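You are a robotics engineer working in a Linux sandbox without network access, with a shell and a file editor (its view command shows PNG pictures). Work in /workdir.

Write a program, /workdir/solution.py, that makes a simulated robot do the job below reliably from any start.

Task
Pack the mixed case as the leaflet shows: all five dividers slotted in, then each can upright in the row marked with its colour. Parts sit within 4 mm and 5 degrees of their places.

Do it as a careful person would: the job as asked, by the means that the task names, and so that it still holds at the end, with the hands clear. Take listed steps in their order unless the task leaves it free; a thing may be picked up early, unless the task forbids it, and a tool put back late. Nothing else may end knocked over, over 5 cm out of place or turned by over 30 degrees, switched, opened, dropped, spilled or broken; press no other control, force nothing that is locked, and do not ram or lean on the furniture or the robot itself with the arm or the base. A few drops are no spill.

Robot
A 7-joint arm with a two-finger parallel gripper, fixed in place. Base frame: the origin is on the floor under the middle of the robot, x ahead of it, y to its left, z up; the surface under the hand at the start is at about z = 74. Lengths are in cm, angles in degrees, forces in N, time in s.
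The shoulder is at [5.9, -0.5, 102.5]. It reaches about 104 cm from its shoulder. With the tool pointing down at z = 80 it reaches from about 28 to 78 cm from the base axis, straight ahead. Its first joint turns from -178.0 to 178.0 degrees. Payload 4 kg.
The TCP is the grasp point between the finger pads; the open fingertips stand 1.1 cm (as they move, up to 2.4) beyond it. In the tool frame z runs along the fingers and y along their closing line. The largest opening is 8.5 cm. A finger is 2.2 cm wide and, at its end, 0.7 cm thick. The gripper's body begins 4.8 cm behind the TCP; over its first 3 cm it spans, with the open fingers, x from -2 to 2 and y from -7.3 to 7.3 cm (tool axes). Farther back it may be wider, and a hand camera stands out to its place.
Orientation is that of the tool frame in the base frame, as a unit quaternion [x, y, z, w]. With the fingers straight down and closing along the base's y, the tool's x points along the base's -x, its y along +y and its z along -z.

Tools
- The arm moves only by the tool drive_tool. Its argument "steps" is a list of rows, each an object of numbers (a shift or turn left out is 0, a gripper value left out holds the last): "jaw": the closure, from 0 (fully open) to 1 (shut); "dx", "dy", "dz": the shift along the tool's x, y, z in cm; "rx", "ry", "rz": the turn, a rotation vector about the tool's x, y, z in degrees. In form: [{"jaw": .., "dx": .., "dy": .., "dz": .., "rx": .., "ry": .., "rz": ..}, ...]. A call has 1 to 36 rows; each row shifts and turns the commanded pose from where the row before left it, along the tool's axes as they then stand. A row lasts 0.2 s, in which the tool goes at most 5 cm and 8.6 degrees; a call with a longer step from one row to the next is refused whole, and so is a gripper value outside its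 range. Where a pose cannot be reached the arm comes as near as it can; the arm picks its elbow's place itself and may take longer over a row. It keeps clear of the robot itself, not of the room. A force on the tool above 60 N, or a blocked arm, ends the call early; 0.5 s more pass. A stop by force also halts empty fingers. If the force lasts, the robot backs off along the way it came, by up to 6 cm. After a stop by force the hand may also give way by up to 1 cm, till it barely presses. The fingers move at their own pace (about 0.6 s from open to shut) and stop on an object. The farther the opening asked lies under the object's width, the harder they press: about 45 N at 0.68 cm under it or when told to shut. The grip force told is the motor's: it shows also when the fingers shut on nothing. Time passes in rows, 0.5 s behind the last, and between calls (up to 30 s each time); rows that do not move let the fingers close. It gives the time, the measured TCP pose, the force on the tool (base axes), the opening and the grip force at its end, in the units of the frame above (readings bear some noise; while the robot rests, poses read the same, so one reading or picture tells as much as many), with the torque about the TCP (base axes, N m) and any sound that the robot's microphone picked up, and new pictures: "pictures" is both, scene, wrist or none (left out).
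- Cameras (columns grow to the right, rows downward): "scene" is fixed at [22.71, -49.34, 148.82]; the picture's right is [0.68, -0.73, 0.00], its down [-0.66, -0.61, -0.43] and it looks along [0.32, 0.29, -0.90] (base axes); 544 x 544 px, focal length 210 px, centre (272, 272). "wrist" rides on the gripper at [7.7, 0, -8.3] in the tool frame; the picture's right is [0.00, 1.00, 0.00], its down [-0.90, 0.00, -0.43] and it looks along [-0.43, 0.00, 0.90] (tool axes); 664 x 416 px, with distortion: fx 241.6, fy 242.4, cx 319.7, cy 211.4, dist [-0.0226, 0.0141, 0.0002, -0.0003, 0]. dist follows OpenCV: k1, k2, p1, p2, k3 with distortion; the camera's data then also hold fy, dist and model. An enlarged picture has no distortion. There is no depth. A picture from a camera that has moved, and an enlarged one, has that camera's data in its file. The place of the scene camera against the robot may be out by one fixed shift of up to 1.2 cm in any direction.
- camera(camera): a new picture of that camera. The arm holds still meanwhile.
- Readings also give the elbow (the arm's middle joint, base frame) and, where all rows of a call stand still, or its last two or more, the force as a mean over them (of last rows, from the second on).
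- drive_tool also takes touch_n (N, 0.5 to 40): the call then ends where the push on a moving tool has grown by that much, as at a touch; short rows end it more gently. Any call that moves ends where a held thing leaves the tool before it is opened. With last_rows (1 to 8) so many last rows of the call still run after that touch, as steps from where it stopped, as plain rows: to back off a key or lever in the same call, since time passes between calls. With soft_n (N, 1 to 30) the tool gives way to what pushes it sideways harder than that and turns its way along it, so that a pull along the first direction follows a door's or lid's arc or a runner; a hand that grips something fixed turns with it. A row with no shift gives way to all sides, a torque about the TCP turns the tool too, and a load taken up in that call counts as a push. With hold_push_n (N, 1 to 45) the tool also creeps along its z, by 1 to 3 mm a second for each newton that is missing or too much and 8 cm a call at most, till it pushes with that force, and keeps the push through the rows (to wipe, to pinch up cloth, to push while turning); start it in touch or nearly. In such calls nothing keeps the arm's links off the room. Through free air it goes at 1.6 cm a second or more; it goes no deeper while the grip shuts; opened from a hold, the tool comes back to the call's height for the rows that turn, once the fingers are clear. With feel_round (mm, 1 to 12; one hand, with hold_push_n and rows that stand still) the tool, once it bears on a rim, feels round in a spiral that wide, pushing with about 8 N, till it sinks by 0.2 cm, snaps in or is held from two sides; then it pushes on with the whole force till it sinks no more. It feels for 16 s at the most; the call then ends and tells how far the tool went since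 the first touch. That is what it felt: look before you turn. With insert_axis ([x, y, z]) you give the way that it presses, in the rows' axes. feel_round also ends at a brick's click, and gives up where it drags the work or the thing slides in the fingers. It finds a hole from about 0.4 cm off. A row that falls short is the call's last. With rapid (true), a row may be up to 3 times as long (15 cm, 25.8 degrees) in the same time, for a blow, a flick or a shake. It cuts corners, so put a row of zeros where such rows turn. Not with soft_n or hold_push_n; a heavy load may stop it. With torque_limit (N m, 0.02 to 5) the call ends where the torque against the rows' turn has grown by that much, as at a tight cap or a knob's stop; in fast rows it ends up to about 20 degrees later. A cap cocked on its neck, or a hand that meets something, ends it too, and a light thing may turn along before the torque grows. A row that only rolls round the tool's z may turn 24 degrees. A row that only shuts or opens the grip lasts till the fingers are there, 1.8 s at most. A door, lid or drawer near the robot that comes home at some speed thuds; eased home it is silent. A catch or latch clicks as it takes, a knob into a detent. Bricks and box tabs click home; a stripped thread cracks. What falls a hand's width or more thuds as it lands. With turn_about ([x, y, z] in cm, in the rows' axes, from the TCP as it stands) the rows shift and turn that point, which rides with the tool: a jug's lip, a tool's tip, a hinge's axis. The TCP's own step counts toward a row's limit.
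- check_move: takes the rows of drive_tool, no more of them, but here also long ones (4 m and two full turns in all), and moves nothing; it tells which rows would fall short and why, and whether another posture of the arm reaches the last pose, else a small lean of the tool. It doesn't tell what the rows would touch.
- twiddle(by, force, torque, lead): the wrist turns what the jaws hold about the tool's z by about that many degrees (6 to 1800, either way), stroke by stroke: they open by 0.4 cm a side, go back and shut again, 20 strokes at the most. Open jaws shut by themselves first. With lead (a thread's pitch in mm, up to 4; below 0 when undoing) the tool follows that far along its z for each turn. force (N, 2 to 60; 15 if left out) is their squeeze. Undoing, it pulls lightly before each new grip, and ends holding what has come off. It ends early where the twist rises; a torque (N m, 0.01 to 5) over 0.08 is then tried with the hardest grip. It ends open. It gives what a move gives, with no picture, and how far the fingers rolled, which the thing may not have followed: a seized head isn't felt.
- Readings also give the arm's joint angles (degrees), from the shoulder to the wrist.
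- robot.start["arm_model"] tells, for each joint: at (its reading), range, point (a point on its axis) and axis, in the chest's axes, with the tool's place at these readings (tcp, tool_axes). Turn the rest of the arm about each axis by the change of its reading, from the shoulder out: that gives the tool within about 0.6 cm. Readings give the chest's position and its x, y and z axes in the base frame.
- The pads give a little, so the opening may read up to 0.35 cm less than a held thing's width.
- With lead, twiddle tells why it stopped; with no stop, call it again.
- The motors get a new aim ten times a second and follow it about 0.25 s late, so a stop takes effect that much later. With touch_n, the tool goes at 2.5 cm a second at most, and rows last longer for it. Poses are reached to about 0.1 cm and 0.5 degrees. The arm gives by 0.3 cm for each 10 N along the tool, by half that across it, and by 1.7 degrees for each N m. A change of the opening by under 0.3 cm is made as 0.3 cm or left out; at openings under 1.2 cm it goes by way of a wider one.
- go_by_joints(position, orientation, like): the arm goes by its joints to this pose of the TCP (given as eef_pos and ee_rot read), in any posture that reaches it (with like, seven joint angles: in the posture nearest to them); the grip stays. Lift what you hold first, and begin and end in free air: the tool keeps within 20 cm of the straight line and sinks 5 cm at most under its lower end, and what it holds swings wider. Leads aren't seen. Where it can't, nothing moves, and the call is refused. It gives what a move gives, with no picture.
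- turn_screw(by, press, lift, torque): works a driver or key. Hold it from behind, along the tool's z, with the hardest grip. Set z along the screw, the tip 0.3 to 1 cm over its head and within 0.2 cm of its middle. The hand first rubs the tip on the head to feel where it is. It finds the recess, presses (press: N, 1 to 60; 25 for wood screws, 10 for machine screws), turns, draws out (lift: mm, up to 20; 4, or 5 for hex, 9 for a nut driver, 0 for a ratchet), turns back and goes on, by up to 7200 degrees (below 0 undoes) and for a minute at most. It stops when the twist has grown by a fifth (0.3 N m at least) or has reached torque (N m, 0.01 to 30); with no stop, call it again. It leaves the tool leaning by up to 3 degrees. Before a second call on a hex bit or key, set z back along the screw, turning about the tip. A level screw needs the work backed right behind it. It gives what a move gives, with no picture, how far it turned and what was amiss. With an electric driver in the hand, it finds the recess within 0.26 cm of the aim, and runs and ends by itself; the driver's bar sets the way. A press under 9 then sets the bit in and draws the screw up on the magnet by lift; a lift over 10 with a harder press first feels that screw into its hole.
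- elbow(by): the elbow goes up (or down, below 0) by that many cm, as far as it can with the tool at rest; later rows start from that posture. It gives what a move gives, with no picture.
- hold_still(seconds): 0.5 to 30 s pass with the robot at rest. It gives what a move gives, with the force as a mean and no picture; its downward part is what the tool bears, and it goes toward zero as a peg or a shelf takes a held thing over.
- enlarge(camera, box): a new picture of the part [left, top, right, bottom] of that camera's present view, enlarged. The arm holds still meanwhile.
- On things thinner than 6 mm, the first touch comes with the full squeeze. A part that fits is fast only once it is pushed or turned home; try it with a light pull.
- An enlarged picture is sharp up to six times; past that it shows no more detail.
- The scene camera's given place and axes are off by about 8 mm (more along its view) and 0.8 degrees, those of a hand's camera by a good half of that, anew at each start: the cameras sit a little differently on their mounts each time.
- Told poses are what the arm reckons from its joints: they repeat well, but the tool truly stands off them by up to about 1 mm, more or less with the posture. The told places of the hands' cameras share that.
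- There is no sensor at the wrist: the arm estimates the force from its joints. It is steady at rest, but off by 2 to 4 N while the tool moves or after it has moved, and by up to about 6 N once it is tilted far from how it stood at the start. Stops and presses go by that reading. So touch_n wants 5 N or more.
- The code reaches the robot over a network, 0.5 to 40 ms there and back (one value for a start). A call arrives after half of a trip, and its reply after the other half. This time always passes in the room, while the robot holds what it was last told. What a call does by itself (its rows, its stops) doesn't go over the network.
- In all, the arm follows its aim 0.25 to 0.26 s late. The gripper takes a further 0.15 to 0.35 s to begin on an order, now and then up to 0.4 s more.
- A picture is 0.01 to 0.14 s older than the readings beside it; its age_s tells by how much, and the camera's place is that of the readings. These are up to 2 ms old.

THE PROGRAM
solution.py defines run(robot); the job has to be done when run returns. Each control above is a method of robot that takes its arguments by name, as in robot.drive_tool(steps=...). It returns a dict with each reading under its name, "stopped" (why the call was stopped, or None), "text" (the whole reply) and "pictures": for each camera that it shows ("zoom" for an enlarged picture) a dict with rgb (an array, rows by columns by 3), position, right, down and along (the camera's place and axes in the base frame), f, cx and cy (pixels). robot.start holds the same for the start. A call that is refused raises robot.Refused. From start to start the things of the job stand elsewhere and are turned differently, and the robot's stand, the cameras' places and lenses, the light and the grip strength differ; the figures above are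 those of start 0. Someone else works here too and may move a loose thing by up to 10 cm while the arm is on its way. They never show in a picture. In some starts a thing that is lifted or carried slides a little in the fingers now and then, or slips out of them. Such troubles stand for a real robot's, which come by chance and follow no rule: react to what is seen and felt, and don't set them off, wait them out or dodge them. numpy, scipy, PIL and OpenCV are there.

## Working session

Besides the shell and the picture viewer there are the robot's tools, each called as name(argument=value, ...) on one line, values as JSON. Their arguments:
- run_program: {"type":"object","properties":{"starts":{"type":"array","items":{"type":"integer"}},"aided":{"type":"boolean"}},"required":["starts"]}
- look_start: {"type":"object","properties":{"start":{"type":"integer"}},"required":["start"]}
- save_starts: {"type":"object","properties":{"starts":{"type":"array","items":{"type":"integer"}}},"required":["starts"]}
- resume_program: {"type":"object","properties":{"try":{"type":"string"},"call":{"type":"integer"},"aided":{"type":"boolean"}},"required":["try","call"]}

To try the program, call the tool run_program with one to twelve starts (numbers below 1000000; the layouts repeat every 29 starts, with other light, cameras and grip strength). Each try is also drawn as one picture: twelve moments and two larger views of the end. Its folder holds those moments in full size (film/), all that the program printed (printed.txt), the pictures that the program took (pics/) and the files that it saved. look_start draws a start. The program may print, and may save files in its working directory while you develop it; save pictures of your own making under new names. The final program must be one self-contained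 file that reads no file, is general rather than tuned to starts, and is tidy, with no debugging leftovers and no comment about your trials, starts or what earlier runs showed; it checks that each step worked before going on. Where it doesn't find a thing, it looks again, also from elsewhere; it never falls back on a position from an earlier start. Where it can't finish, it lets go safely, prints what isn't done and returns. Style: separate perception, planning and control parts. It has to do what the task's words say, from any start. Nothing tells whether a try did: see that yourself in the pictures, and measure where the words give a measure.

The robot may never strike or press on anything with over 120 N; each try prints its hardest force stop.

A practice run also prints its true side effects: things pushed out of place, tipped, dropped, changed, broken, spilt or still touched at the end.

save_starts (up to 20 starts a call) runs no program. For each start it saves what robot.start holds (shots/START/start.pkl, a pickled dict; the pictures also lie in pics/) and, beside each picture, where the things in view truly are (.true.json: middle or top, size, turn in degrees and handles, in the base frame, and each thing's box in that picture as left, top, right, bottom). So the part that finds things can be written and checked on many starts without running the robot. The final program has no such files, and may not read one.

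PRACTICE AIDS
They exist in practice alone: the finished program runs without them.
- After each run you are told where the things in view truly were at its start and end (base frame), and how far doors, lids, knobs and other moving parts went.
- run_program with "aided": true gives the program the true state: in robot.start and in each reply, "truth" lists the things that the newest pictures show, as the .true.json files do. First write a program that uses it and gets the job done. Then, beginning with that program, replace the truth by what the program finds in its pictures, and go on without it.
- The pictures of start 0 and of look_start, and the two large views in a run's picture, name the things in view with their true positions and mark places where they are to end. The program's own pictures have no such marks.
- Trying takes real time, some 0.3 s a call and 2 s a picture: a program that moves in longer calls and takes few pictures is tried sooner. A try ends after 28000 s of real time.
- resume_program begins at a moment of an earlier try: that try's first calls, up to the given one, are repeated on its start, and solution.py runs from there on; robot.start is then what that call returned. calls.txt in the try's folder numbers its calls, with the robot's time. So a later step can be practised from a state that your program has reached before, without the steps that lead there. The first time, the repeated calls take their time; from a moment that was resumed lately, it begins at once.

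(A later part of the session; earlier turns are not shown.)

```bash
cd /workdir; cat src/40_job.py
```

```text
# =============================================================================
# The job
# =============================================================================

TABLE_NEAR = 22.0
SWEEP = (-80, -57, -34, -11, 12, 35, 58)
MAX_STEPS, MAX_TROUBLES, MAX_SEARCHES = 90, 24, 3
MAX_TRIES = {Can: 24, Divider: 40}


class Scout:
    """Takes the camera to viewpoints and keeps the world up to date with what it shows."""

    def __init__(self, arm, world):
        self.arm, self.world = arm, world
        self.doubts, self.examined, self.alarms, self.searches = [], [], set(), collections.Counter()

    def views_from(self, poses):
        arm, views = self.arm, []
        arm.open(MAX_OPENING)
        for pose in filter(None, poses):
            arm.untwist()
            if arm.drive(plan_transit(self.world, arm.pose, above_things(self.world, pose)), 4.5):
                raise Trouble("the arm was stopped on its way to a viewpoint")
            views.append(arm.look())
        return views

    def opposite_views(self, target, height, yaw, offset=(0, 0, 0)):
        """Two views of a point, half a turn apart, so that errors of the camera's mount cancel."""
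        stances = [(yaw, np.array(offset)), (yaw + 180, -np.array(offset))]
        stances.sort(key=lambda stance: abs(wrap(stance[0] - swing_and_yaw(self.arm.pose)[1])))
        return self.views_from([viewpoint(target + height * UP + shift, target, angle) for angle, shift in stances])

    def views_round(self, target, angle, out):
        """Slanting views of a point from four sides, one of them at an angle."""
        angles = sorted(wrap(angle - azimuth(target) + np.arange(0, 360, 90))) + np.array(azimuth(target))
        return self.views_from([viewpoint(np.r_[(target + out * heading(angle))[:2], max(target[2] + 24, 108)],
                                          target, angle) for angle in angles])

    def sweep(self, radius):
        """Views of the whole table."""
        poses = [within_reach(tool_down(SHOULDER + radius * heading(angle) + 17.5 * UP, angle + 90, 10))
                 for angle in SWEEP]
        self.arm.jump(poses[0])
        return self.views_from(poses)

    def view_case(self, stances):
        """Views of the case from above, for pairs of a turn from the arm's plane and a tilt."""
        middle, poses = self.world.case.p, []
        for change, tilt in stances:
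            yaw = azimuth(middle) + change
            axes = tool_down(middle, yaw, tilt).R
            eye = middle + 116 * UP + (5 - tilt / 4.5) * heading(yaw)
            poses.append(within_reach(Pose(eye - axes @ CAMERA_IN_TOOL, axes)))
        return self.views_from(poses)

    # ---- Finding everything ----

    def survey(self):
        """Find everything anew."""
        world, first, views = self.world, self.world.case is None, []
        for radius in (50, 38, 60):
            views += self.sweep(radius)
            if self.find_case(views):
                break
        else:
            raise Trouble("the case is not to be seen")
        close = self.view_case([(120, 10), (50, 0), (0, 25), (-60, 0), (-120, 20)])
        views += close
        world.case = fit_case(views, world.case, world.packed(Can), calibrate=first)[0]
        if first:
            balance_white(close, world.case)
        world.leaflet = world.leaflet or search_leaflet(views, Area((55, -40), (95, 40), 0.5))
        self.take_stock(views, close)
        self.find_missing(views)
        log("survey", world.case.p[:2], round(world.case.yaw, 2), self.arm.camera.mount, world.leaflet and world.leaflet.pose.p, [int(place.done) for place in world.places], "strays", [(thing.name, thing.middle) for thing in world.strays()], "missing", [part.name for part in world.unpacked(world.loose)])  # dev
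        dump_world("survey", world, self.arm.camera)  # dev

    def find_case(self, views):
        world = self.world
        if world.case:
            pose, share, fixed = fit_case(views, world.case, world.packed(Can))
            if not fixed or share < 0.55:
                pose = find_case(views, Area.around(world.case.p, 15, 0.5), world.case.yaw + np.arange(-60, 61, 2),
                                 world.packed(Can))
        else:
            pose = find_case(views, Area((22, -45), (78, 45), 0.5), np.arange(0, 180, 2), calibrate=True)
        world.case = pose or world.case
        return pose is not None

    def take_stock(self, views, close):
        """Note the cans and dividers that stand, and the places that have been filled."""
        world = self.world
        packed = [world.case.place(can.pose.p) for can in world.packed(Can)]
        lids = [(lid, paint) for lid, paint in find_lids(views, Area((18, -88), (98, 72), 0.2), world.case)
                if all(gap(lid, other) > 3 for other in packed)]
        world.loose = name_cans(lids, [part.colour for part in world.unpacked() if isinstance(part, Can)])
        for place in world.places:
            if not place.done and isinstance(place.part, Divider):
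                place.done = is_seated(close, place.thing(world.case))
        if not all(place.done for place in world.places[:len(DIVIDER_PLACES)]):
            for divider in find_standing_dividers(views, Area((20, -60), (80, 55), 0.2), np.arange(0, 180, 2)):
                wanted = [part.name for part in world.unpacked(world.loose)]
                if divider.name in wanted and not over_case(world.case, divider.middle, 1.0):
                    world.loose.append(divider)
        world.loose = [thing for thing in world.loose if all(gap(thing.middle, doubt) > 1.5 for doubt in self.doubts)]
        self.doubts = []
        self.sort_out()

    def sort_out(self):
        """Count loose cans that stand in a cell of their colour as packed, and note the racks and the table."""
        world = self.world
        for place, can in itertools.product(world.places, list(world.loose)):
            if isinstance(can, Can) and can.standing and can.name == place.part.name and not place.done:
                if gap(can.pose.p, place.thing(world.case).pose.p) < 0.7:
                    place.done = True
                    world.loose.remove(can)
        world.note_racks()
        world.note_table()

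    def find_missing(self, views):
        """Search for the parts that neither stand nor are packed, if need be from elsewhere too."""
        world = self.world
        for radius in (None, 62):
            missing = [part for part in world.unpacked(world.loose) if self.searches[part.name] < MAX_SEARCHES]
            if missing and radius:
                views = views + self.sweep(radius)
            for part in missing:
                found = Search(views, part, world.solids()).anywhere(Area((24, -88), (95, 66), 1.5))
                log(" search", part.name, [(round(score, 2), thing.middle) for score, thing in found])  # dev
                for _, guess in [entry for entry in found if entry[0] > 0.04][:3]:
                    if self.examine(guess):
                        break
                else:
                    self.searches[part.name] += bool(radius)

    def examine(self, thing):
        """Measure a loose thing's pose from close by; gives it, or None if it is not there."""
        world = self.world
        world.loose = [other for other in world.loose if other is not thing] + [thing]
        if isinstance(thing, Can):
            views = self.views_round(thing.middle, angle_of(thing.pose.R[:, 2]), 25)
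        else:
            views = self.views_round(thing.middle, angle_of(thing.pose.R[:, 1] + 0.5 * thing.pose.R[:, 0]), 18)
        world.loose.remove(thing)
        if len(views) < 2:
            return None
        score, found = Search(views, thing, world.solids()).near(thing.middle, thing.pose)
        found = settled(right_way_up(views, found), world.case, world.racks)
        log(" examine", found.name, round(score, 2), found.middle, "yaw", round(found.pose.yaw), "tilt", round(180 - lean_of(found.pose)), len(views))  # dev
        dump_world("examine", world, self.arm.camera, thing=found.name, pose=found.pose, guess=thing.pose, score=score, views=len(views))  # dev
        if score < least_match(found) or found.middle[0] < TABLE_NEAR:
            return None
        world.loose.append(found)
        self.examined.append(found)
        self.sort_out()
        return found

    def read_labels(self):
        """Look at the long walls from outside and lay out the cells by the colours marked there."""
        world, views = self.world, []
        for shift, out, side in itertools.product((0, -10, 10), (16, 24), (-1, 1)):
            wall = world.case.place([0, side * CASE_HALF[1], RIM])
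            eye = world.case.place([shift, side * (CASE_HALF[1] + out), 108])
            views += self.views_from([viewpoint(eye, wall, azimuth(eye))])
            labels = read_labels(views, world.case, world.loose) if views else None
            if labels:
                log("labels", labels, len(views))  # dev
                return world.add_cells(labels)
        raise Trouble("the marks on the case are not to be made out")

    # ---- Checks on the way ----

    def alarm(self, message):
        """Ask for a new survey, unless one has just been made for the same reason."""
        if message not in self.alarms:
            self.alarms.add(message)
            raise Trouble(message)

    def check_scene(self, view):
        """Make sure that the standing cans which the view should show are still in their places."""
        loose = self.world.loose
        for can in loose:
            if isinstance(can, Can) and can.standing and lid_in_view(view, can.pose.p):
                in_sight = view.sees_past(can.pose.p + circle(2.7, 8), [other for other in loose if other is not can])
                if in_sight.all() and centre_lid(view, can.pose.p)[1] < LID_CONTRAST:
                    self.alarm(f"a {can.name} is no longer where it was")

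    def check_case(self):
        """Make sure that the case has not moved."""
        world = self.world
        note("hover_case", pose=world.case, share=1)  # dev
        if not case_in_place(self.arm.look(), world.case, world.packed(), world.loose):
            self.alarm("the case is no longer where it was")

    def doubt(self, thing):
        self.doubts.append(thing.middle)
        raise Trouble(f"the {thing.name} is not where it was seen")

    def measure_can(self, can):
        view = self.arm.look()
        lid, contrast = centre_lid(view, can.pose.p)
        log("  measure", lid - can.pose.p, round(contrast, 2))  # dev
        if contrast < LID_CONTRAST:
            self.doubt(can)
        can.pose = Pose(lid, can.pose.R)
        self.check_scene(view)

    def measure_divider(self, divider):
        """Measure a standing divider closely, and with it its rack."""
        edge = divider.top_edge
        views = self.opposite_views(edge.p, 27, azimuth(edge.p) + 90)
        found = measure_divider(views, edge, 0.25) if views else None
        if not found or found.kind != divider.kind:
            self.doubt(divider)
        self.world.loose[self.world.loose.index(divider)] = found
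        for rack in self.world.racks:
            if rack.holds(found.middle):
                rack.follow(found.pose)
        self.check_scene(views[0])
        return found

    def measure_rack(self, rack):
        """Measure where the slots of a rack lie; gives how far it has moved."""
        before, top = rack.pose, TABLE + RACK_HEIGHT
        views = self.opposite_views(rack.pose.at_height(top).p, 30, azimuth(rack.pose.p) + 90)
        lines = [trace_line(views, (slot @ Pose(shift * Y)).at_height(top), RACK_LENGTH / 2 - 1, slot_evidence)
                 for slot in rack.slots for shift in (0, -1, 1) if views]
        line, share = max(lines, key=lambda entry: entry[1], default=(None, 0))
        if share > 0.7:
            rack.follow(line)
        log("  rack", round(share, 2), before.local(rack.pose.p), round(rack.pose.yaw - before.yaw, 2))  # dev
        return rack.pose @ before.inverse()

    def confirm(self, place):
        """Look from above whether a part sits in its place, and measure the case again."""
        world = self.world
        middle = world.case.at_height(RIM).p
        if isinstance(place.part, Divider):
            yaw = azimuth(middle) + 90
            views = self.opposite_views(middle, 32, yaw, 7 * heading(yaw + wrap(world.case.yaw + 45 - yaw, 90)))
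        else:
            yaw = azimuth(middle) + wrap(world.case.yaw + 90 - azimuth(middle), 180)
            views = self.views_from([viewpoint(middle + 35 * UP - 2 * heading(yaw), middle - 2 * heading(yaw), yaw)])
        pose, share, fixed = fit_case(views, world.case, world.packed(Can), world.loose) if views else (None, 0, False)
        note("high_case", pose=pose, share=share)  # dev
        if share < 0.5 or not fixed:
            raise Trouble("the case is no longer where it was")
        world.case = pose
        if isinstance(place.part, Divider):
            place.done = is_seated(views, place.thing(pose))
        else:
            for cell in world.places[len(DIVIDER_PLACES):]:
                expected = cell.thing(pose).pose.p
                if cell is place or (cell.done and lid_in_view(views[0], expected)):
                    lid, contrast = centre_lid(views[0], expected)
                    log("  lid", lid - expected, round(contrast, 2)) if cell is place or contrast < 0.7 else None  # dev
                    cell.done = contrast > LID_CONTRAST and gap(lid, expected) < 0.55
                    if not cell.done:
                        raise Trouble(f"a {cell.part.name} does not sit in its place")
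        if not place.done:
            raise Trouble(f"the {place.part.name} does not sit in its place")
        self.alarms.clear()


class Packer:
    """Fills the places of the case one after the other."""

    def __init__(self, robot):
        self.arm, self.world = Arm(robot), World()
        self.scout = Scout(self.arm, self.world)
        self.tries, self.origin = collections.Counter(), None

    def work(self):
        """Take steps until none is left; after any trouble free the hand and look at everything again."""
        troubles, surveyed = 0, False
        for _ in range(MAX_STEPS):
            try:
                self.free_hand()
                if not surveyed:
                    self.scout.survey()
                    surveyed = True
                if not self.step():
                    if self.world.unpacked():
                        self.scout.alarm("no part that is left can be moved")
                    return
            except (Trouble, self.arm.robot.Refused) as trouble:
                print(f"Looking again: {trouble}.")
                troubles, surveyed = troubles + 1, False
                if troubles >= MAX_TROUBLES:
                    return

    def finish(self):
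        """Leave the hand empty and clear, and say what is not done."""
        arm = self.arm
        for _ in range(3):
            with contextlib.suppress(Trouble, arm.robot.Refused):
                self.free_hand()
                arm.rise(110)
                break
        left = [part.name for part in self.world.unpacked()]
        print(f"Not packed: {', '.join(left)}." if left else "The case is packed.")

    def step(self):
        """Right a fallen part or else fill the next place; tells whether there was something to do."""
        world = self.world
        if any(self.right(thing) for thing in world.strays() if self.may_try(thing)):
            return True
        for place in world.places:
            if not place.done:
                if self.may_try(place.part) and self.fill(place):
                    return True
                if isinstance(place.part, Divider):
                    return False
        if len(world.places) == len(DIVIDER_PLACES):
            self.scout.read_labels()
            return True
        return False

    def may_try(self, part):
        return self.tries[part.name] < MAX_TRIES[type(part)]

    def fill(self, place):
        """Bring a part into a place, or to a spot for a better grip; tells whether one could be moved."""
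        world = self.world
        log("FILL", place.part.name, place.part.pose.p[:2])  # dev
        things = [thing for thing in world.loose if thing.name == place.part.name and thing.standing]
        if isinstance(place.part, Divider):
            things = map(self.scout.measure_divider, sorted(things, key=lambda thing: gap(thing.middle, world.case.p)))
        else:
            things.sort(key=lambda thing: -gap(thing.middle, SHOULDER))
        for thing in things:
            move = Planner(world, thing).packing(place)
            if move:
                self.pack(move, place)
                return True
        for can in things:
            move = Planner(world, can).regripping(place)
            if move:
                self.shift(move)
                return True
        return False

    def right(self, thing):
        """Take a fallen or misplaced part a step towards standing ready; tells whether anything was done."""
        log("RIGHT", thing.name, thing.middle)  # dev
        dump_world("right", self.world, self.arm.camera, index=self.world.loose.index(thing))  # dev
        if not Planner(self.world, thing).recovery():
            return False
        self.tries[thing.name] += 1
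        found = thing if thing in self.scout.examined else self.scout.examine(thing)
        if not found:
            raise Trouble(f"the {thing.name} is not where it was seen")
        move = found in self.world.strays() and Planner(self.world, found).recovery()
        if move:
            if move.target.rack:
                move.pose = self.scout.measure_rack(move.target.rack) @ move.pose
            {"carry": self.shift, "tip": self.tip, "push": self.push}[move.way](move)
        return True

    # ---- Handling ----

    def pack(self, move, place):
        """Carry a part to the case, put it in and see that it sits."""
        arm = self.arm
        if not self.pick(move):
            return
        self.carry(move.pose)
        self.scout.check_case()
        above, goal = arm.pose, move.pose @ arm.grip.pose
        note("put", thing=move.thing.name, pose=move.pose)  # dev
        if isinstance(move.thing, Divider):
            arm.move([goal.at_height(above.p[2])])
            arm.feel(jiggle(goal, move.pose), 0.3)
            seated = arm.pose.p[2] < goal.p[2] + 6.5 and self.lower(goal) < DIVIDER_HEIGHT / 2 - 0.5
        else:
            arm.settle(goal.at_height(above.p[2]))
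            seated = self.lower(goal) < MAX_SLIDE
        if not seated:
            arm.move([arm.pose.at_height(above.p[2])], step=1.2)
            raise Trouble(f"the {move.thing.name} does not go in")
        self.release()
        self.scout.confirm(place)

    def shift(self, move):
        """Carry a part to a pose in which it waits for a new grip."""
        if self.pick(move):
            self.set_down(move.pose, move.target.rack is not None)

    def tip(self, move):
        """Tip a divider that stands on end down into its slot."""
        arm, divider = self.arm, move.thing.at(move.pose)
        self.grasp(move)
        arm.move([tool for _, tool in tipping(divider, move.target.rack, arm.grip, move.swivel)], step=1.0)
        self.lower(arm.pose)
        self.release()
        self.world.loose.append(divider)

    def push(self, move):
        """Slide a fallen divider along with the fingertips."""
        arm, start, shift = self.arm, move.grip.on(move.thing), move.pose.p - move.thing.pose.p
        self.approach(move)
        if arm.feel([start, start.shifted(-1.2 * UP)]) > 2.0:
            self.retreat()
            self.scout.doubt(move.thing)
        arm.move([arm.pose.shifted(0.3 * UP)])
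        arm.feel([arm.pose.shifted(shift * (1 + (PUSH_RUN_UP - 1.2) / norm(shift)))])
        arm.move([arm.pose.shifted(0.5 * UP - shift / norm(shift))])
        self.retreat()
        self.world.loose[self.world.loose.index(move.thing)] = move.thing.at(move.pose)

    def pick(self, move):
        """Take a thing and lift it clear; tells whether it still sits well enough in the fingers to go on."""
        arm = self.arm
        self.grasp(move)
        self.origin = arm.carried().pose if move.thing.standing else None
        arm.drive([lifted(self.world, arm.carried(), arm.grip)], 1.2)
        log("   NECK") if arm.grip.width != move.grip.width else None  # dev
        return arm.grip.width == move.grip.width or not move.thing.standing

    def approach(self, move):
        """Bring the fingers, opened for the move, to just short of where they meet its thing."""
        arm, thing, grip = self.arm, move.thing, move.grip
        self.tries[thing.name] += 1
        log(" pick", move.way, thing.name, thing.pose.p, "grip", grip.pose.p, grip.width, round(grip.opening, 1), grip.grazing, round(grip.cost, 2), "tool", swing_and_yaw(grip.on(thing)), "->", move.pose.p, move.pose.R[2], swing_and_yaw(move.pose @ grip.pose))  # dev
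        self.world.attempts.append(grip.on(thing))
        self.scout.examined.clear()
        arm.open(grip.opening)
        arm.untwist()
        arm.move(plan_transit(self.world, arm.pose, within_reach(backed_off(grip.on(thing), STAND_OFF))))
        arm.lift_elbow()
        if isinstance(thing, Can) and thing.standing:
            self.scout.measure_can(thing)
        note("pick", thing=thing.name, pose=thing.pose)  # dev
        arm.move([within_reach(backed_off(grip.on(thing), 6.0))])

    def grasp(self, move):
        """Bring the fingers round a thing and shut them on it."""
        arm, thing, grip = self.arm, move.thing, move.grip
        self.approach(move)
        goal = grip.on(thing)
        if grip.grazing:
            advance = fingertip(grip.width) - fingertip(grip.opening)
            arrived = arm.feel([backed_off(goal, -advance - 1.0)]) < 1.7
            arm.move([backed_off(arm.pose, advance - 0.3)])
        else:
            arrived = arm.feel([goal]) < 0.5
        if not (arrived and arm.take(thing, grip)):
            arm.open(grip.opening)
            arm.move([within_reach(backed_off(goal, STAND_OFF))], step=1.5)
            self.scout.doubt(thing)
        self.world.loose.remove(thing)

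    def carry(self, pose):
        arm, world = self.arm, self.world
        path = plan_carry(world, Relief(world.solids(), CARRY_MARGIN), arm.carried(), arm.grip, pose, slack=-1.5)
        if not path:
            raise Trouble(f"there is no way for the {arm.held.name}")
        arm.move(path, step=2.4)

    def lower(self, goal):
        """Lower the tool towards a pose until its load bears; gives how high above that pose it stays."""
        self.arm.feel([goal.shifted(-1.2 * UP)])
        log(" SEAT", round(self.arm.pose.p[2] - goal.p[2], 2))  # dev
        return self.arm.pose.p[2] - goal.p[2]

    def find_slot(self, pose):
        """Feel to both sides for a slot with a corner of the held divider; gives the tool's goal in that slot."""
        arm, heights = self.arm, []
        tipped = corner_first(arm.held.at(pose)) @ arm.grip.pose
        arm.move([tipped.at_height(arm.pose.p[2])])
        for shift in (0, *np.outer(np.r_[1:7, 0.5:6], (0.13, -0.13)).ravel(), 0):
            aside = shift * pose.R[:, 1]
            above = [arm.pose.shifted(0.6 * UP), tipped.shifted(aside).at_height(arm.pose.p[2] + 0.6)] * bool(heights)
            arm.feel(above + [tipped.shifted(aside - 0.6 * UP)])
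            heights.append(arm.pose.p[2] - tipped.p[2])
            log(" PROBE", round(shift, 2), round(heights[-1], 2), round((arm.pose.p - tipped.p) @ pose.R[:, 1], 2))  # dev
            if heights[-1] < max(0.6, np.median(heights) - 1.0):
                break
        goal = (pose @ arm.grip.pose).shifted(arm.pose.p - tipped.p)
        arm.feel([arm.pose.shifted(0.4 * UP), goal.shifted(0.4 * UP)], 0.3)
        return goal.shifted(-heights[-1] * UP)

    def set_down(self, pose, in_slot):
        """Carry the held thing to a pose, lower it until it bears and let go."""
        arm, thing = self.arm, self.arm.held.at(pose)
        self.carry(pose)
        goal = self.find_slot(pose) if in_slot else pose @ arm.grip.pose
        if self.lower(goal) > MAX_SLIDE:
            raise Trouble(f"something is in the way of the {thing.name}")
        self.release()
        self.world.loose.append(thing)

    def release(self):
        self.arm.open(self.arm.grip.release)
        self.retreat()

    def retreat(self):
        arm = self.arm
        arm.move([backed_off(arm.pose, 5.0)], step=1.5)
        arm.move([within_reach(backed_off(arm.pose, STAND_OFF - 5.0))])

    def free_hand(self):
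        """Put what is held back where it stood, or failing that straight down."""
        arm, origin, self.origin = self.arm, self.origin, None
        if arm.held and origin:
            self.set_down(origin, isinstance(arm.held, Divider))
        elif arm.held:
            self.lower(arm.pose.shifted((TABLE - arm.pose.place(arm.load)[:, 2].min()) * UP))
            self.release()


def run(robot):
    packer = Packer(robot)
    packer.work()
    packer.finish()
```

```bash
cd /workdir; cat src/00_geometry.py src/30_control.py
```

```text
"""Pack a mixed case: two long dividers, three short ones, then the cans row by row.

The file has five parts: geometry (frames, solids, the things of the job), perception
(pictures to poses), planning (grips and paths), control (the arm) and the job itself.
Lengths are in cm and angles in degrees, in the robot's base frame.
"""
import collections
import contextlib
import dataclasses
import functools
import itertools
import math

import cv2
import numpy as np
from scipy import ndimage, optimize, sparse, spatial
from scipy.spatial.transform import Rotation

# =============================================================================
# Geometry
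# =============================================================================

X, Y, UP = np.eye(3)
TABLE = 74.0

CASE_HALF = np.array([14.6, 11.0])
CASE_HEIGHT, CASE_WALL, CASE_FLOOR = 7.8, 0.3, 0.4
RIM = TABLE + CASE_HEIGHT
PITCH = 7.2
ROWS = PITCH * np.array([-1.5, -0.5, 0.5, 1.5])
COLUMNS = PITCH * np.array([-1.0, 0.0, 1.0])

DIVIDER_LENGTH = {"long": 28.3, "short": 21.1}
DIVIDER_HEIGHT, DIVIDER_THICKNESS = 7.0, 0.3
# Where the notches lie along a divider, and whether they open upwards (1) or downwards (-1).
NOTCHES = {"long": ((-7.2, 0.0, 7.2), 1), "short": ((-3.6, 3.6), -1)}
# Places in the case in the leaflet's order: kind, x, y and turn in the case's frame.
DIVIDER_PLACES = [("long", 0.0, -3.6, 0), ("long", 0.0, 3.6, 0), ("short", 0.0, 0.0, 90),
                  ("short", -7.2, 0.0, 90), ("short", 7.2, 0.0, 90)]
SEATED_TOP = TABLE + CASE_FLOOR + DIVIDER_HEIGHT
RACK_SPACING, RACK_LENGTH, RACK_HEIGHT, SLOT_FLOOR = 3.4, 14.0, 2.6, TABLE + 0.8
RACKED_TOP = SLOT_FLOOR + DIVIDER_HEIGHT

CAN_RADIUS, CAN_HEIGHT, LID_RADIUS, NECK_HEIGHT = 3.3, 15.7, 2.7, 1.5
LID = TABLE + CAN_HEIGHT
COLOURS = ["orange", "blue", "red", "black"]

LEAFLET_HALF, LEAFLET_LEAN = np.array([21.0, 14.85]), 30.0

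SHOULDER = np.array([6.0, 0.0, 102.5])
UPPER_ARM, FOREARM, WRIST_TO_TCP = 42.1, 31.4, 30.95
WRIST_RANGE = (27.0, 72.3)
MAX_OPENING = 8.5
CAMERA_IN_TOOL, CAMERA_PITCH = np.array([7.7, 0.0, -8.3]), 25.5


def heading(angle):
    return np.array([math.cos(math.radians(angle)), math.sin(math.radians(angle)), 0.0])


def angle_of(vector):
    return math.degrees(math.atan2(vector[1], vector[0]))


def azimuth(point):
    """The direction of a point as seen from the shoulder."""
    return angle_of(point - SHOULDER)


def wrap(angle, period=360):
    return (angle + period / 2) % period - period / 2


def turn(vector):
    """The rotation matrix of a rotation vector in degrees."""
    return Rotation.from_rotvec(vector, degrees=True).as_matrix()


def norm(vectors):
    return np.linalg.norm(vectors, axis=-1)


def gap(a, b):
    """The level distance between points."""
    return norm(np.asarray(a)[..., :2] - np.asarray(b)[..., :2])


def circle(radius, count, z=0.0):
    angles = np.arange(count) * 2 * np.pi / count
    return np.column_stack([radius * np.cos(angles), radius * np.sin(angles), np.full(count, z)])


def lattice(*axes):
    return np.stack(np.meshgrid(*axes, indexing="ij"), -1).reshape(-1, len(axes)).astype(float)


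class Pose:
    """A rigid frame: its origin p and the matrix R of its axes."""

    def __init__(self, p=(0, 0, 0), R=np.eye(3)):
        self.p, self.R = np.array(p, float), np.array(R, float)

    def __matmul__(self, other):
        return Pose(self.p + self.R @ other.p, self.R @ other.R)

    def inverse(self):
        return Pose(-self.p @ self.R, self.R.T)

    def place(self, points):
        return self.p + np.asarray(points) @ self.R.T

    def local(self, points):
        return (np.asarray(points) - self.p) @ self.R

    def shifted(self, shift):
        return Pose(self.p + shift, self.R)

    def at_height(self, z):
        return Pose([self.p[0], self.p[1], z], self.R)

    @property
    def yaw(self):
        return angle_of(self.R[:, 0])


def angle_between(a, b):
    return math.degrees(math.acos(np.clip((np.trace(a.R.T @ b.R) - 1) / 2, -1, 1)))


def lean_of(pose):
    """How far a tool pose leans from pointing straight down."""
    return math.degrees(math.acos(np.clip(-pose.R[2, 2], -1, 1)))


def turned_about(pose, point, vector):
    """A pose, turned about a point by a rotation vector."""
    return Pose(point, turn(vector)) @ pose.shifted(-point)


def level(x, y, z, yaw=0.0):
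    return Pose([x, y, z], turn(yaw * UP))


def tool_down(point, yaw, tilt=0.0):
    """The tool pointing down with its camera towards yaw, the fingers swung that way by tilt."""
    axes = np.column_stack([heading(yaw), heading(yaw - 90), -UP])
    return Pose(point, axes @ turn(tilt * Y))


def over_case(case, point, margin=0.0):
    return bool((np.abs(case.local(point)[:2]) < CASE_HALF + margin).all())


class Box:
    def __init__(self, pose, half, materials=()):
        self.pose, self.half, self.materials = pose, np.array(half, float), materials
        self.outline = lattice([-1, 1], [-1, 1], [-1, 1]) * self.half

    def distance(self, points):
        beyond = np.abs(self.pose.local(points)) - self.half
        return norm(np.maximum(beyond, 0)) + np.minimum(beyond.max(-1), 0)


class Rack(Box):
    """A block with slots for dividers; its frame lies on the table, with x along the slots."""

    def __init__(self, pose, count):
        super().__init__(pose, [RACK_LENGTH / 2, RACK_SPACING * count / 2, RACK_HEIGHT], ("card",))
        self.count = count

    @property
    def slots(self):
        """Frames on the floors of the slots."""
        offsets = RACK_SPACING * (np.arange(self.count) - (self.count - 1) / 2)
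        return [(self.pose @ Pose(offset * Y)).at_height(SLOT_FLOOR) for offset in offsets]

    def holds(self, point):
        return self.distance(np.r_[point[:2], TABLE]) < 0

    def follow(self, line):
        """Move sideways, so that the nearest slot lies under a level frame's x axis."""
        slot = min(self.slots, key=lambda slot: abs(slot.local(line.p)[1]))
        change = level(0, slot.local(line.p)[1], 0, wrap(line.yaw - slot.yaw, 180))
        self.pose = slot @ change @ slot.inverse() @ self.pose


class Can:
    """A can; its frame lies in the middle of the lid, with z pointing out of it."""

    outline = np.vstack([0 * UP, -CAN_HEIGHT * UP, circle(LID_RADIUS, 12)] + [
        circle(CAN_RADIUS, 12, z) for z in np.linspace(-NECK_HEIGHT, -CAN_HEIGHT, 9)])
    core, girth = lattice([0], [0], np.linspace(-CAN_RADIUS, CAN_RADIUS - CAN_HEIGHT, 5)), CAN_RADIUS

    def __init__(self, colour, pose):
        self.colour, self.pose = colour, pose

    def at(self, pose):
        return Can(self.colour, pose)

    def flipped(self):
        return self.at(self.pose @ Pose(-CAN_HEIGHT * UP, turn(180 * X)))

    @property
    def name(self):
        return f"{self.colour} can"

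    @property
    def materials(self):
        return ("orange", "red") if self.colour == "orange" else (self.colour,)

    @property
    def middle(self):
        return self.pose.place(-CAN_HEIGHT / 2 * UP)

    @property
    def standing(self):
        return self.pose.R[2, 2] > 0.99999 and self.pose.p[2] < LID + 1

    def distance(self, points):
        local = self.pose.local(points)
        radius = np.interp(local[..., 2], [-NECK_HEIGHT, 0], [CAN_RADIUS, LID_RADIUS])
        side = norm(local[..., :2]) - radius
        end = np.abs(local[..., 2] + CAN_HEIGHT / 2) - CAN_HEIGHT / 2
        return np.where((side > 0) & (end > 0), np.hypot(side, end), np.maximum(side, end))


class Divider(Box):
    """A divider; its frame lies in its middle, with x along it and z towards its top edge."""

    def __init__(self, kind, pose):
        super().__init__(pose, [DIVIDER_LENGTH[kind] / 2, DIVIDER_THICKNESS / 2, DIVIDER_HEIGHT / 2], ("card",))
        self.kind, self.name, self.middle = kind, f"{kind} divider", pose.p
        self.outline = lattice(np.linspace(-1, 1, 15), [0], [-1, 0, 1]) * self.half
        self.core, self.girth = self.outline[::2], DIVIDER_THICKNESS / 2

    def at(self, pose):
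        return Divider(self.kind, pose)

    def flipped(self):
        return self.at(self.pose @ Pose(R=turn(180 * X)))

    @property
    def top_edge(self):
        return self.pose @ Pose(DIVIDER_HEIGHT / 2 * UP)

    @property
    def on_end(self):
        return abs(self.pose.R[2, 0]) > 0.97

    @property
    def standing(self):
        return self.pose.R[2, 2] > 0.9999 and abs(self.top_edge.p[2] - RACKED_TOP) < 0.3


ROBOT_STAND = Box(Pose([-8, 2, TABLE]), [28, 26, 1.5], ("black",))


def fingertip(width):
    """How far the fingertips stand beyond the TCP at an opening."""
    return math.sqrt(5.75 ** 2 - (width / 2 - 0.55) ** 2) - 3.3


def finger_links(width):
    """The corners of the links of the finger on the +y side, in the tool frame."""
    tip, pad = fingertip(width), width / 2
    stations = [(1.1, pad, pad + 0.7, tip), (1.1, pad, pad + 1.35, tip - 0.7),
                (1.1, pad, pad + 1.35, tip - 3.7), (1.5, pad, pad + 3.2, tip - 4.3),
                (1.5, 2.0, 6.25 + 0.09 * width, -6.3 - 0.3 * width)]
    sections = [lattice([-x, x], [inner, outer], [z]) for x, inner, outer, z in stations]
    return list(zip(sections, sections[1:]))


# =============================================================================
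# Control
# =============================================================================

class Trouble(Exception):
    """A step did not go as planned, so the table needs a new look."""


def between(a, b, fraction):
    change = Rotation.from_matrix(a.R.T @ b.R).as_rotvec(degrees=True)
    return Pose(a.p + fraction * (b.p - a.p), a.R @ turn(fraction * change))


def waypoints(path, step):
    """Evenly spaced poses along a path of tool poses, a step's length apart at the most."""
    shares = [max(norm(b.p - a.p) / step, angle_between(a, b) / 7.0, 1e-6) for a, b in zip(path, path[1:])]
    run = np.r_[0, np.cumsum(shares)]
    marks = np.linspace(0, run[-1], math.ceil(run[-1]) + 1)[1:]
    legs = np.minimum(np.searchsorted(run, marks), len(shares)) - 1
    return [between(path[k], path[k + 1], (mark - run[k]) / shares[k]) for k, mark in zip(legs, marks)]


def row(a, b):
    """The row that takes the tool from one pose to another."""
    change = a.inverse() @ b
    values = np.r_[change.p, Rotation.from_matrix(change.R).as_rotvec(degrees=True)]
    return dict(zip(("dx", "dy", "dz", "rx", "ry", "rz"), values.tolist()))


class Arm:
    """Moves the arm, keeps its latest readings and watches what it holds."""

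    def __init__(self, robot):
        self.robot, self.camera = robot, Camera()
        self.held = self.grip = None
        self.read(robot.start)

    @property
    def load(self):
        """The outline of what the fingers hold, in the tool frame."""
        return self.grip.pose.local(self.held.outline) if self.held else np.zeros((0, 3))

    def carried(self):
        """The held thing where it now is."""
        return self.held.at(self.pose @ self.grip.pose.inverse())

    def read(self, reply):
        self.pose = Pose(reply["eef_pos"], Rotation.from_quat(reply["ee_rot"]).as_matrix())
        self.width, self.joints, self.elbow = reply["width"], reply["joint angles"], np.array(reply["elbow"])
        return reply["stopped"]

    def look(self):
        picture = self.robot.camera(camera="wrist")["pictures"]["wrist"]
        return View(picture, self.camera, self.pose, self.width, self.pose.place(self.load))

    def drive(self, poses, step, **options):
        """Follow the poses and give the reason if the robot stopped on the way."""
        for _ in range(12):
            path = waypoints([self.pose, *poses], step)
            rows = [row(a, b) for a, b in zip([self.pose] + path, path[:36])]
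            stopped = self.read(self.robot.drive_tool(steps=rows, **options))
            log("   at", self.pose.p, "err", self.pose.p - poses[-1].p, round(angle_between(self.pose, poses[-1]), 1), "w", self.width, (stopped or "")[:60])  # dev
            slid = "left the tool" in (stopped or "")
            if self.held:
                self.check_hold(slid)
            if slid:
                poses = path[np.argmin([norm(pose.p - self.pose.p) + angle_between(pose, self.pose) for pose in path]):]
            elif stopped or len(path) <= 36:
                return stopped
            else:
                poses = path[36:]
        return "the way was not followed to its end"

    def check_hold(self, slid):
        """Notice if the held thing is gone, or if a can has slid so far that it hangs by its neck."""
        thing, grip = self.held, self.grip
        if slid:
            self.read(self.robot.hold_still(seconds=0.5))
            log("   alarm", self.width)  # dev
        if self.width < 0.5 * grip.width or self.width < grip.squeeze + 0.08:
            self.held = self.grip = None
            raise Trouble(f"the {thing.name} slipped out of the fingers")
        if isinstance(thing, Can) and self.width < grip.width - 0.4:
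            neck = fingertip(self.width) - NECK_HEIGHT / 2
            self.grip = dataclasses.replace(grip, pose=grip.pose.at_height(neck), width=self.width, slide=HEADROOM)

    def near(self, pose, distance, angle):
        return norm(self.pose.p - pose.p) < distance and angle_between(self.pose, pose) < angle

    def move(self, poses, step=4.0):
        """Follow poses through free air."""
        stopped = self.drive(poses, step)
        if not stopped and not self.near(poses[-1], 0.4, 1.5):
            stopped = self.drive(poses[-1:], step)
        if not self.near(poses[-1], 1.0, 3.0):
            raise Trouble(f"the arm did not arrive ({stopped or 'out of reach'})")

    def settle(self, pose):
        """Trim the tool's pose as finely as the arm allows."""
        for _ in range(2):
            if not self.near(pose, 0.08, 0.3):
                self.move([pose])

    def feel(self, poses, step=0.5):
        """Follow poses slowly until something is touched; gives how far short of the last the tool stopped."""
        self.drive(poses, step, touch_n=8.0)
        return norm(self.pose.p - poses[-1].p)

    def rise(self, height):
        return self.drive([within_reach(self.pose.at_height(max(self.pose.p[2], height)))], 4.5)

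    def jump(self, pose):
        """Rise and go by the joints to a pose in free air, with the elbow up and the wrist far from its limits."""
        self.rise(112)
        plane = azimuth(wrist_of(pose))
        posture = [plane, 30, 0, 50, 0, 100, swing_and_yaw(pose)[1] - plane]
        with contextlib.suppress(self.robot.Refused):
            self.read(self.robot.go_by_joints(position=pose.p.tolist(), like=[float(q) for q in posture],
                                              orientation=Rotation.from_matrix(pose.R).as_quat().tolist()))

    def lift_elbow(self):
        """Bring the elbow back up if it has drifted aside."""
        if abs((self.elbow - SHOULDER) @ heading(azimuth(wrist_of(self.pose)) + 90)) > 14:
            with contextlib.suppress(self.robot.Refused):
                self.read(self.robot.elbow(by=30))

    def untwist(self):
        """Take a new posture if the wrist or the shoulder has turned over."""
        plane = azimuth(wrist_of(self.pose))
        if self.joints[5] < 0 or abs(self.joints[0] - plane) > 85:
            log("   untwist", self.joints)  # dev
            self.jump(tool_down(SHOULDER + 48 * heading(plane) + 12 * UP, plane))
        self.lift_elbow()

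    def set_jaws(self, width):
        self.read(self.robot.drive_tool(steps=[{"jaw": 1 - width / MAX_OPENING}]))

    def open(self, width):
        self.held = self.grip = None
        if abs(self.width - width) > 0.25:
            self.set_jaws(width)

    def take(self, thing, grip):
        """Shut the fingers and tell whether they stopped on the thing's width."""
        self.set_jaws(grip.squeeze)
        log("   grip", self.width)  # dev
        if abs(self.width - grip.width) > min(0.4, 0.7 * grip.width) or self.width < grip.squeeze + 0.08:
            return False
        error = grip.on(thing).inverse() @ self.pose
        between_pads = Pose(error.p * [1, 0, 1], turn(Rotation.from_matrix(error.R).as_rotvec(degrees=True) * Y))
        pose = grip.pose if grip.grazing else grip.pose @ between_pads
        self.held, self.grip = thing, dataclasses.replace(grip, pose=pose)
        return True
```

```bash
cd /workdir; cat src/10_perception.py | head -380
```

```text
# =============================================================================
# Perception
# =============================================================================

class Camera:
    """What is learnt about the wrist camera: the error of its mount and its colour cast."""

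    def __init__(self):
        self.mount = np.zeros(6)
        self.gains = np.ones(3, np.float32)


class View:
    """One picture of the wrist camera, with the parts that the hand hides blanked out."""

    def __init__(self, picture, camera, tool, width, held=None):
        self.camera = camera
        self.rgb = np.asarray(picture["rgb"], np.float32)
        u, _, v = np.linalg.svd(np.column_stack([picture[k] for k in ("right", "down", "along")]))
        self.told = Pose(picture["position"], u @ v)
        self.focal = np.array([picture["f"], picture.get("fy", picture["f"])])
        self.centre = np.array([picture["cx"], picture["cy"]]) - 0.5
        self.dist = np.array(picture.get("dist", np.zeros(5)), float)
        self.layers = {}
        self.unmasked = self.rgb.copy()  # dev
        hidden = self.silhouette(tool.place(lattice([-2, 2], [-3, 3], [-4.8, -7])))
        for link, side in itertools.product(finger_links(width), (-1, 1)):
            hidden |= self.silhouette(tool.place(np.vstack(link) * [1, side, 1]))
        if held is not None:
            hidden |= self.silhouette(held)
        self.rgb[cv2.dilate(hidden, np.ones((17, 17), np.uint8)) > 0] = np.nan

    def pose(self, mount=None):
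        mount = self.camera.mount if mount is None else mount
        return self.told @ Pose(mount[:3], turn(mount[3:]))

    def project(self, points):
        """Pixels of points; those outside the lens's field come out far off the picture."""
        local = self.pose().local(points)
        depth = np.maximum(local[..., 2], 1e-3)
        a, b = local[..., 0] / depth, local[..., 1] / depth
        r2 = a * a + b * b
        k1, k2, p1, p2 = self.dist[:4]
        bounded = np.minimum(r2, 3.0)
        gain = 1 + k1 * bounded + k2 * bounded ** 2
        pixels = np.stack([a * gain + 2 * p1 * a * b + p2 * (bounded + 2 * a * a),
                           b * gain + p1 * (bounded + 2 * b * b) + 2 * p2 * a * b], -1)
        return np.clip(pixels * self.focal + self.centre, -8000, 8000).astype(np.float32)

    def silhouette(self, points):
        mask = np.zeros(self.rgb.shape[:2], np.uint8)
        points = points[self.pose().local(points)[:, 2] > 0.5]
        if len(points) > 2:
            cv2.fillConvexPoly(mask, cv2.convexHull(self.project(points).round().astype(np.int32)), 1)
        return mask

    def lookup(self, image, points):
        """The values of an image of this view at points in space; NaN where they are not seen."""
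        pixels = self.project(points).reshape(-1, 2)
        count = len(pixels)
        pixels = np.resize(pixels, (count // 1024 + 1, 1024, 2))
        values = cv2.remap(image, pixels, None, cv2.INTER_LINEAR, borderValue=(np.nan,) * 4)
        return values.reshape(-1, *image.shape[2:])[:count].reshape(points.shape[:-1] + image.shape[2:])

    def colours(self, points):
        return self.lookup(self.rgb, points) * self.camera.gains

    def layer(self, material):
        """How much each pixel looks like a material, from 0 to 1."""
        if not self.layers:
            self.layers = materials(cv2.GaussianBlur(self.rgb, (3, 3), 0.7) * self.camera.gains)
        return self.layers[material]

    def shows(self, material, points):
        return self.lookup(self.layer(material), points)

    def sees_past(self, points, things):
        """Which points are not behind one of the things."""
        eye = self.pose().p
        rays = points[:, None] + np.linspace(0.02, 0.6, 24)[:, None] * (eye - points)[:, None]
        clear = np.ones(len(points), bool)
        for thing in things:
            clear &= thing.distance(rays).min(1) > 0.3
        return clear

    def reproject(self, points, mount):
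        """Where points seen at their heights would lie with another camera mount."""
        rays = self.pose().local(points)
        pose = self.pose(mount)
        rays = rays @ pose.R.T
        return pose.p + rays * ((points[:, 2] - pose.p[2]) / rays[:, 2])[:, None]


def mean_seen(values, axis=0, least=1):
    """The mean of the values that are not NaN; NaN where there are too few."""
    seen = np.isfinite(values)
    count = seen.sum(axis)
    return np.where(count >= least, np.where(seen, values, 0).sum(axis) / np.maximum(count, 1), np.nan)


def ramp(values, low, high):
    return np.clip((values - low) / (high - low), 0, 1)


def warmth(colours):
    return np.log((colours[..., 0] + 10) / (colours[..., 2] + 10))


def materials(rgb):
    """For each material of the job, how much every pixel of a white-balanced picture looks like it."""
    hue, saturation, value = cv2.split(cv2.cvtColor(np.nan_to_num(rgb), cv2.COLOR_RGB2HSV))

    def tint(middle, spread):
        return ramp(np.abs(wrap(hue - middle)), spread + 6, spread)

    table = tint(214, 10) * ramp(saturation, 0.14, 0.2) * ramp(saturation, 0.48, 0.4)
    light = value / (np.median(value[table > 0.8]) if (table > 0.8).sum() > 2000 else 90)
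    dark = ramp(light, 0.85, 0.6) * ramp(saturation, 0.5, 0.35)
    layers = {"orange": tint(22, 11) * ramp(saturation, 0.55, 0.66),
              "blue": tint(219, 11) * ramp(saturation, 0.42, 0.54),
              "red": tint(-6, 11) * ramp(saturation, 0.4, 0.54),
              "black": dark * (1 - 0.8 * table) * (1 - tint(145, 40) * ramp(saturation, 0.15, 0.25)),
              "shade": dark * ramp(warmth(rgb), 0.02, 0.08),
              "metal": ramp(saturation, 0.22, 0.13) * ramp(light, 0.45, 0.7),
              "card": tint(31, 7) * ramp(saturation, 0.2, 0.3) * ramp(saturation, 0.68, 0.58),
              "table": table}
    return {name: (layer + 0 * rgb[..., 0]).astype(np.float32) for name, layer in layers.items()}


def whiteness(colours):
    """High for white things, low for the bluish table and for brown or coloured things."""
    return np.minimum(colours[..., 0], 1.6 * colours[..., 2]) + 10


def soften(errors, scale):
    """Errors whose squares grow only slowly past a scale, so that outliers do not sway a fit."""
    return np.sign(errors) * scale * np.sqrt(np.log1p((errors / scale) ** 2))


def peak_offsets(response, offsets):
    """The place and height of the peak in each row; the height is 0 for rows not wholly seen."""
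    seen = np.isfinite(response).all(1)
    response = np.nan_to_num(response)
    index = response.argmax(1)
    seen &= (index > 0) & (index < len(offsets) - 1)
    index = np.clip(index, 1, len(offsets) - 2)
    left, middle, right = (response[np.arange(len(index)), index + k] for k in (-1, 0, 1))
    fraction = 0.5 * (right - left) / np.maximum(2 * middle - left - right, 1e-9)
    return offsets[index] + np.clip(fraction, -1, 1) * (offsets[1] - offsets[0]), middle * seen


def peaks(scores, spacing, least=0.0):
    """The indices of the local maxima above a least score, best first."""
    found = np.argwhere((scores == ndimage.maximum_filter(scores, spacing)) & (scores > least))
    return found[np.argsort(-scores[tuple(found.T)])]


class Area:
    """A level grid of places to search."""

    def __init__(self, low, high, step):
        self.low, self.step = np.array(low[:2], float), step
        self.xs, self.ys = (np.arange(a, b, step) for a, b in zip(low[:2], high[:2]))
        self.shape = len(self.xs), len(self.ys)

    @classmethod
    def around(cls, point, reach, step):
        return cls(point[:2] - reach, point[:2] + reach, step)

    def points(self, z):
        return lattice(self.xs, self.ys, [z]).reshape(*self.shape, 3)

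    def point(self, index):
        return self.low + self.step * np.array(index)


# ---- The case and the leaflet ------------------------------------------------

def search_white_outline(views, area, points, normals, yaws):
    """The best few level poses of an outline with white inside it, as pairs of score and pose."""
    probes = np.stack([points - 0.2 * normals, points + 0.8 * normals], 1)
    margin = gap(probes, np.zeros(2)).max() + 1
    wide = Area(area.low - margin, area.point(area.shape) + margin, area.step)
    images = [np.log(whiteness(cv2.GaussianBlur(view.rgb, (3, 3), 0.8))) for view in views]
    layers = {z: mean_seen(np.array([view.lookup(image, wide.points(z)) for view, image in zip(views, images)]))
              for z in np.unique(probes[..., 2].round(1))}

    def window(probe):
        i, j = np.round((probe[:2] + margin) / area.step).astype(int)
        return layers[probe[2].round(1)][i:i + area.shape[0], j:j + area.shape[1]]

    scores = np.array([sum(np.nan_to_num(np.clip(window(inner) - window(outer), -0.2, 0.4))
                           for inner, outer in probes @ turn(yaw * UP).T) for yaw in yaws]) / len(points)
    return [(scores[k, i, j], level(*area.point((i, j)), 0, yaws[k])) for k, i, j in peaks(scores, 7)[:5]]


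def rim_outline(step):
    """Points on the outer edge of the case's rim, apart from the handles, and their normals."""
    along = np.arange(-14.0, 14.01, step)
    across = np.array([v for v in np.arange(-10.5, 10.51, step) if abs(v) > 5.7])
    points, normals = [], []
    for side in (-1, 1):
        points += [lattice(along, [side * CASE_HALF[1]], [RIM]), lattice([side * CASE_HALF[0]], across, [RIM])]
        normals += [np.tile(side * Y, (len(along), 1)), np.tile(side * X, (len(across), 1))]
    return np.vstack(points), np.vstack(normals)


def measure_rim(view, case, reach, things):
    """Rim edges near their places: as seen, in the case's frame, their normals, and those of all in view."""
    points, normals = rim_outline(0.5)
    wanted = ((case.local(view.pose().p) - points) * normals).sum(1) < 0.3
    wanted &= view.sees_past(case.place(points + 0.4 * normals), things)
    points, normals = points[wanted], normals[wanted]
    offsets = np.arange(-reach - 0.3, reach + 0.3, 0.04)
    profiles = whiteness(view.colours(case.place(points[:, None] + offsets[:, None] * normals[:, None])))
    slopes = -ndimage.gaussian_filter1d(profiles, 2.0, order=1, mode="nearest") / 0.04
    found, strength = peak_offsets(slopes / profiles.mean(1, keepdims=True), offsets)
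    good = strength > 0.5
    seen = case.place(points + found[:, None] * normals)
    return seen[good], points[good], normals[good], normals[np.isfinite(profiles).all(1)]


def measure_lids(views, case, cans):
    """The lids of packed cans as seen and in the case's frame, and how many should have been seen."""
    seen, model, visible = [], [], 0
    for view, can in itertools.product(views, cans):
        expected = case.place(can.pose.p)
        if lid_in_view(view, expected):
            visible += 1
            lid, contrast = centre_lid(view, expected)
            if contrast > LID_CONTRAST:
                seen.append(lid)
                model.append(can.pose.p)
    return np.reshape(seen, (-1, 3)), np.reshape(model, (-1, 3)), visible


def fit_case(views, case, packed=(), others=(), calibrate=False):
    """Refine the case's pose on its rim and on the lids of its cans, and if asked the camera's mount.

    The packed cans are given in the case's frame. Gives the pose, the share of the visible
    features that bear it out, and whether these are enough to fix it.
    """
    camera = views[0].camera
    lids, cells, lids_visible = measure_lids(views, case, packed)
    for reach in (1.5, 0.8, 0.4, 0.3) if calibrate else (0.9, 0.3):
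        things = [can.at(case @ can.pose) for can in packed] + list(others)
        edges = [measure_rim(view, case, reach, things) for view in views]
        model, normals, in_view = (np.vstack([edge[k] for edge in edges]) for k in (1, 2, 3))
        start = np.r_[case.p[:2], case.yaw, camera.mount if calibrate else []]

        def misfit(x):
            pose = level(x[0], x[1], 0, x[2])
            seen = [view.reproject(edge[0], x[3:]) if calibrate else edge[0] for view, edge in zip(views, edges)]
            errors = np.r_[((pose.local(np.vstack(seen)) - model) * normals).sum(1),
                           0.5 * np.tile((pose.local(lids) - cells)[:, :2].ravel(), 4)]
            return np.r_[soften(errors, reach / 5), 0.05 * (x[:3] - start[:3]), 0.6 * reach * x[3:]]

        fit = optimize.least_squares(misfit, start)
        case = level(fit.x[0], fit.x[1], 0, fit.x[2])
        if calibrate:
            camera.mount = fit.x[3:]
    on_rim = np.abs(fit.fun[:len(model)]) < soften(0.12, reach / 5)
    found = np.abs(normals[on_rim, :2]).sum(0) + 10 * (gap(case.local(lids), cells) < 0.45).sum()
    expected = np.abs(in_view[:, :2]).sum(0) + 10 * lids_visible
    log("  case", case.p[:2], round(case.yaw, 2), "found", found, "of", expected, "lids", lids_visible)  # dev
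    return case, ((found + 6) / (expected + 6)).min(), found.min() >= 8


def find_case(views, area, yaws, packed=(), calibrate=False):
    """Search an area for the case and give its pose, or None."""
    camera = views[0].camera
    mount, best = camera.mount, (0.5, None, camera.mount)
    for _, guess in search_white_outline(views, area, *rim_outline(1.75), yaws):
        camera.mount = mount
        pose, share, fixed = fit_case(views, guess, packed, calibrate=calibrate)
        if fixed and share > best[0]:
            best = share, pose, camera.mount
    camera.mount = best[2]
    return best[1]


def case_agreement(view, case, packed, others):
    """The share of the case's rim, its dividers' edges and its cans' tops that a view shows as expected."""
    rim, normals = rim_outline(1.5)
    probes = [("metal", case.place(rim - CASE_WALL / 2 * normals))]
    packed = [part.at(case @ part.pose) for part in packed]
    for thing in packed:
        if isinstance(thing, Divider):
            probes.append(("card", thing.pose.place(thing.outline[thing.outline[:, 2] > 0])))
        else:
            probes.append(("metal", thing.pose.place(circle(1.7, 8))))
            probes.append((thing.colour, thing.pose.place(circle(3.15, 12, -1.1))))
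    cans = [thing.at(thing.pose.shifted(-1.8 * UP)) for thing in packed if isinstance(thing, Can)] + list(others)
    shown = np.concatenate([view.shows(material, points)[view.sees_past(points, cans)] for material, points in probes])
    return (np.nansum(shown > 0.3) + 5) / (np.isfinite(shown).sum() + 5)


def case_in_place(view, case, packed, others):
    """Whether a view bears out the case, with its packed parts, better at its pose than close by."""
    beside = np.mean([case_agreement(view, case.shifted(shift), packed, others) for shift in circle(1.5, 6)])
    log("  case in place", round(case_agreement(view, case, packed, others) - beside, 2))  # dev
    return case_agreement(view, case, packed, others) > beside + 0.14


def balance_white(views, case):
    """Take the floor of the empty case as neutral."""
    floor = case.place(lattice(np.arange(-8, 9, 2), np.arange(-6, 7, 2), [TABLE + CASE_FLOOR]))
    white = np.nanmedian([view.lookup(view.rgb, floor) for view in views], (0, 1))
    views[0].camera.gains = (white.mean() / white).astype(np.float32)


def search_leaflet(views, area):
    """The leaflet as a solid, or None."""
    slope = math.cos(math.radians(LEAFLET_LEAN)) * UP + math.sin(math.radians(LEAFLET_LEAN)) * X
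    points = [TABLE * UP + y * Y for y in np.linspace(-19, 19, 12)]
    normals = [-slope] * 12
    for side, height in itertools.product((-1, 1), (3, 7, 11, 15, 19)):
        points.append(TABLE * UP + side * LEAFLET_HALF[0] * Y + height * slope)
        normals.append(side * Y)
    found = search_white_outline(views, area, np.array(points), np.array(normals), np.arange(-20, 21, 2))
    if not found or found[0][0] < 0.12:
        return None
    sheet = Pose(TABLE * UP + LEAFLET_HALF[1] * slope, np.column_stack([Y, slope, np.cross(Y, slope)]))
    return Box(found[0][1] @ sheet, [*LEAFLET_HALF + 0.5, 1.0], COLOURS + ["card"])


# ---- Standing cans -----------------------------------------------------------

LID_CONTRAST = 0.5


def lid_evidence(view, area, z):
    """How much each place of a level area looks like the middle of a lid: a grey disc within rings."""
    points = area.points(z)
    colours = np.log(view.colours(points) + 10)
    seen = np.isfinite(colours[..., 0]).astype(np.float32)
    du, dv = (np.nan_to_num(ndimage.gaussian_filter(colours, (0.7, 0.7, 0), order=order)) / area.step
              for order in ((1, 0, 0), (0, 1, 0)))
    energy = (du ** 2 + dv ** 2).sum(-1) + 0.15
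    reach = round(3.0 / area.step)
    u, v = area.step * np.mgrid[-reach:reach + 1, -reach:reach + 1]
    radius, double = np.hypot(u, v), 2 * np.arctan2(v, u)
    ring, disc = (radius > 2.1) & (radius < 2.95), radius < 1.9

    def gather(image, weights, shape):
        return cv2.filter2D(image, -1, (weights * shape / shape.sum()).astype(np.float32),
                            borderType=cv2.BORDER_CONSTANT)

    roundness = (gather((du ** 2 - dv ** 2).sum(-1) / energy, np.cos(double), ring)
                 + gather(2 * (du * dv).sum(-1) / energy, np.sin(double), ring))
    grey = gather(np.nan_to_num(view.shows("metal", points)), 1, disc)
    return np.where(gather(seen, 1, ring) > 0.9, roundness * grey, np.nan)


def rim_steps(view, centres, spokes):
    """How much brighter a lid's rim round each centre would be than its inside and its outside, along each spoke."""
    brightness = np.log(view.rgb.min(-1) + 10)
    inside, rim, outside = (view.lookup(brightness, centres[:, None] + radius * spokes) for radius in (2.35, 2.62, 2.9))
    return np.nan_to_num(np.tanh(np.array([rim - inside, rim - outside]) / 0.3))


def centre_lid(view, point):
    """The middle of the level lid near a point, from the bright ring of its rim, and that ring's contrast.

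    The rim is compared only with what belongs to the can: the lid's wall on the far side, the shoulder on the near.
    """
    spokes = circle(1, 48)
    sights = view.pose().p - point - LID_RADIUS * spokes
    slants = (sights * spokes).sum(1) / sights[:, 2]
    weights = np.array([ramp(slants, 0.15, -0.05), ramp(slants, -0.3, -0.1)]) + 1e-6
    for reach, step in ((0.6, 0.1), (0.1, 0.025)):
        shifts = np.arange(-reach, reach + step / 2, step)
        centres = point + lattice(shifts, shifts, [0])
        contrast = np.einsum("ics,is->c", rim_steps(view, centres, spokes), weights / weights.sum(1, keepdims=True)) / 2
        point = centres[contrast.argmax()]
    return point, contrast.max()
```

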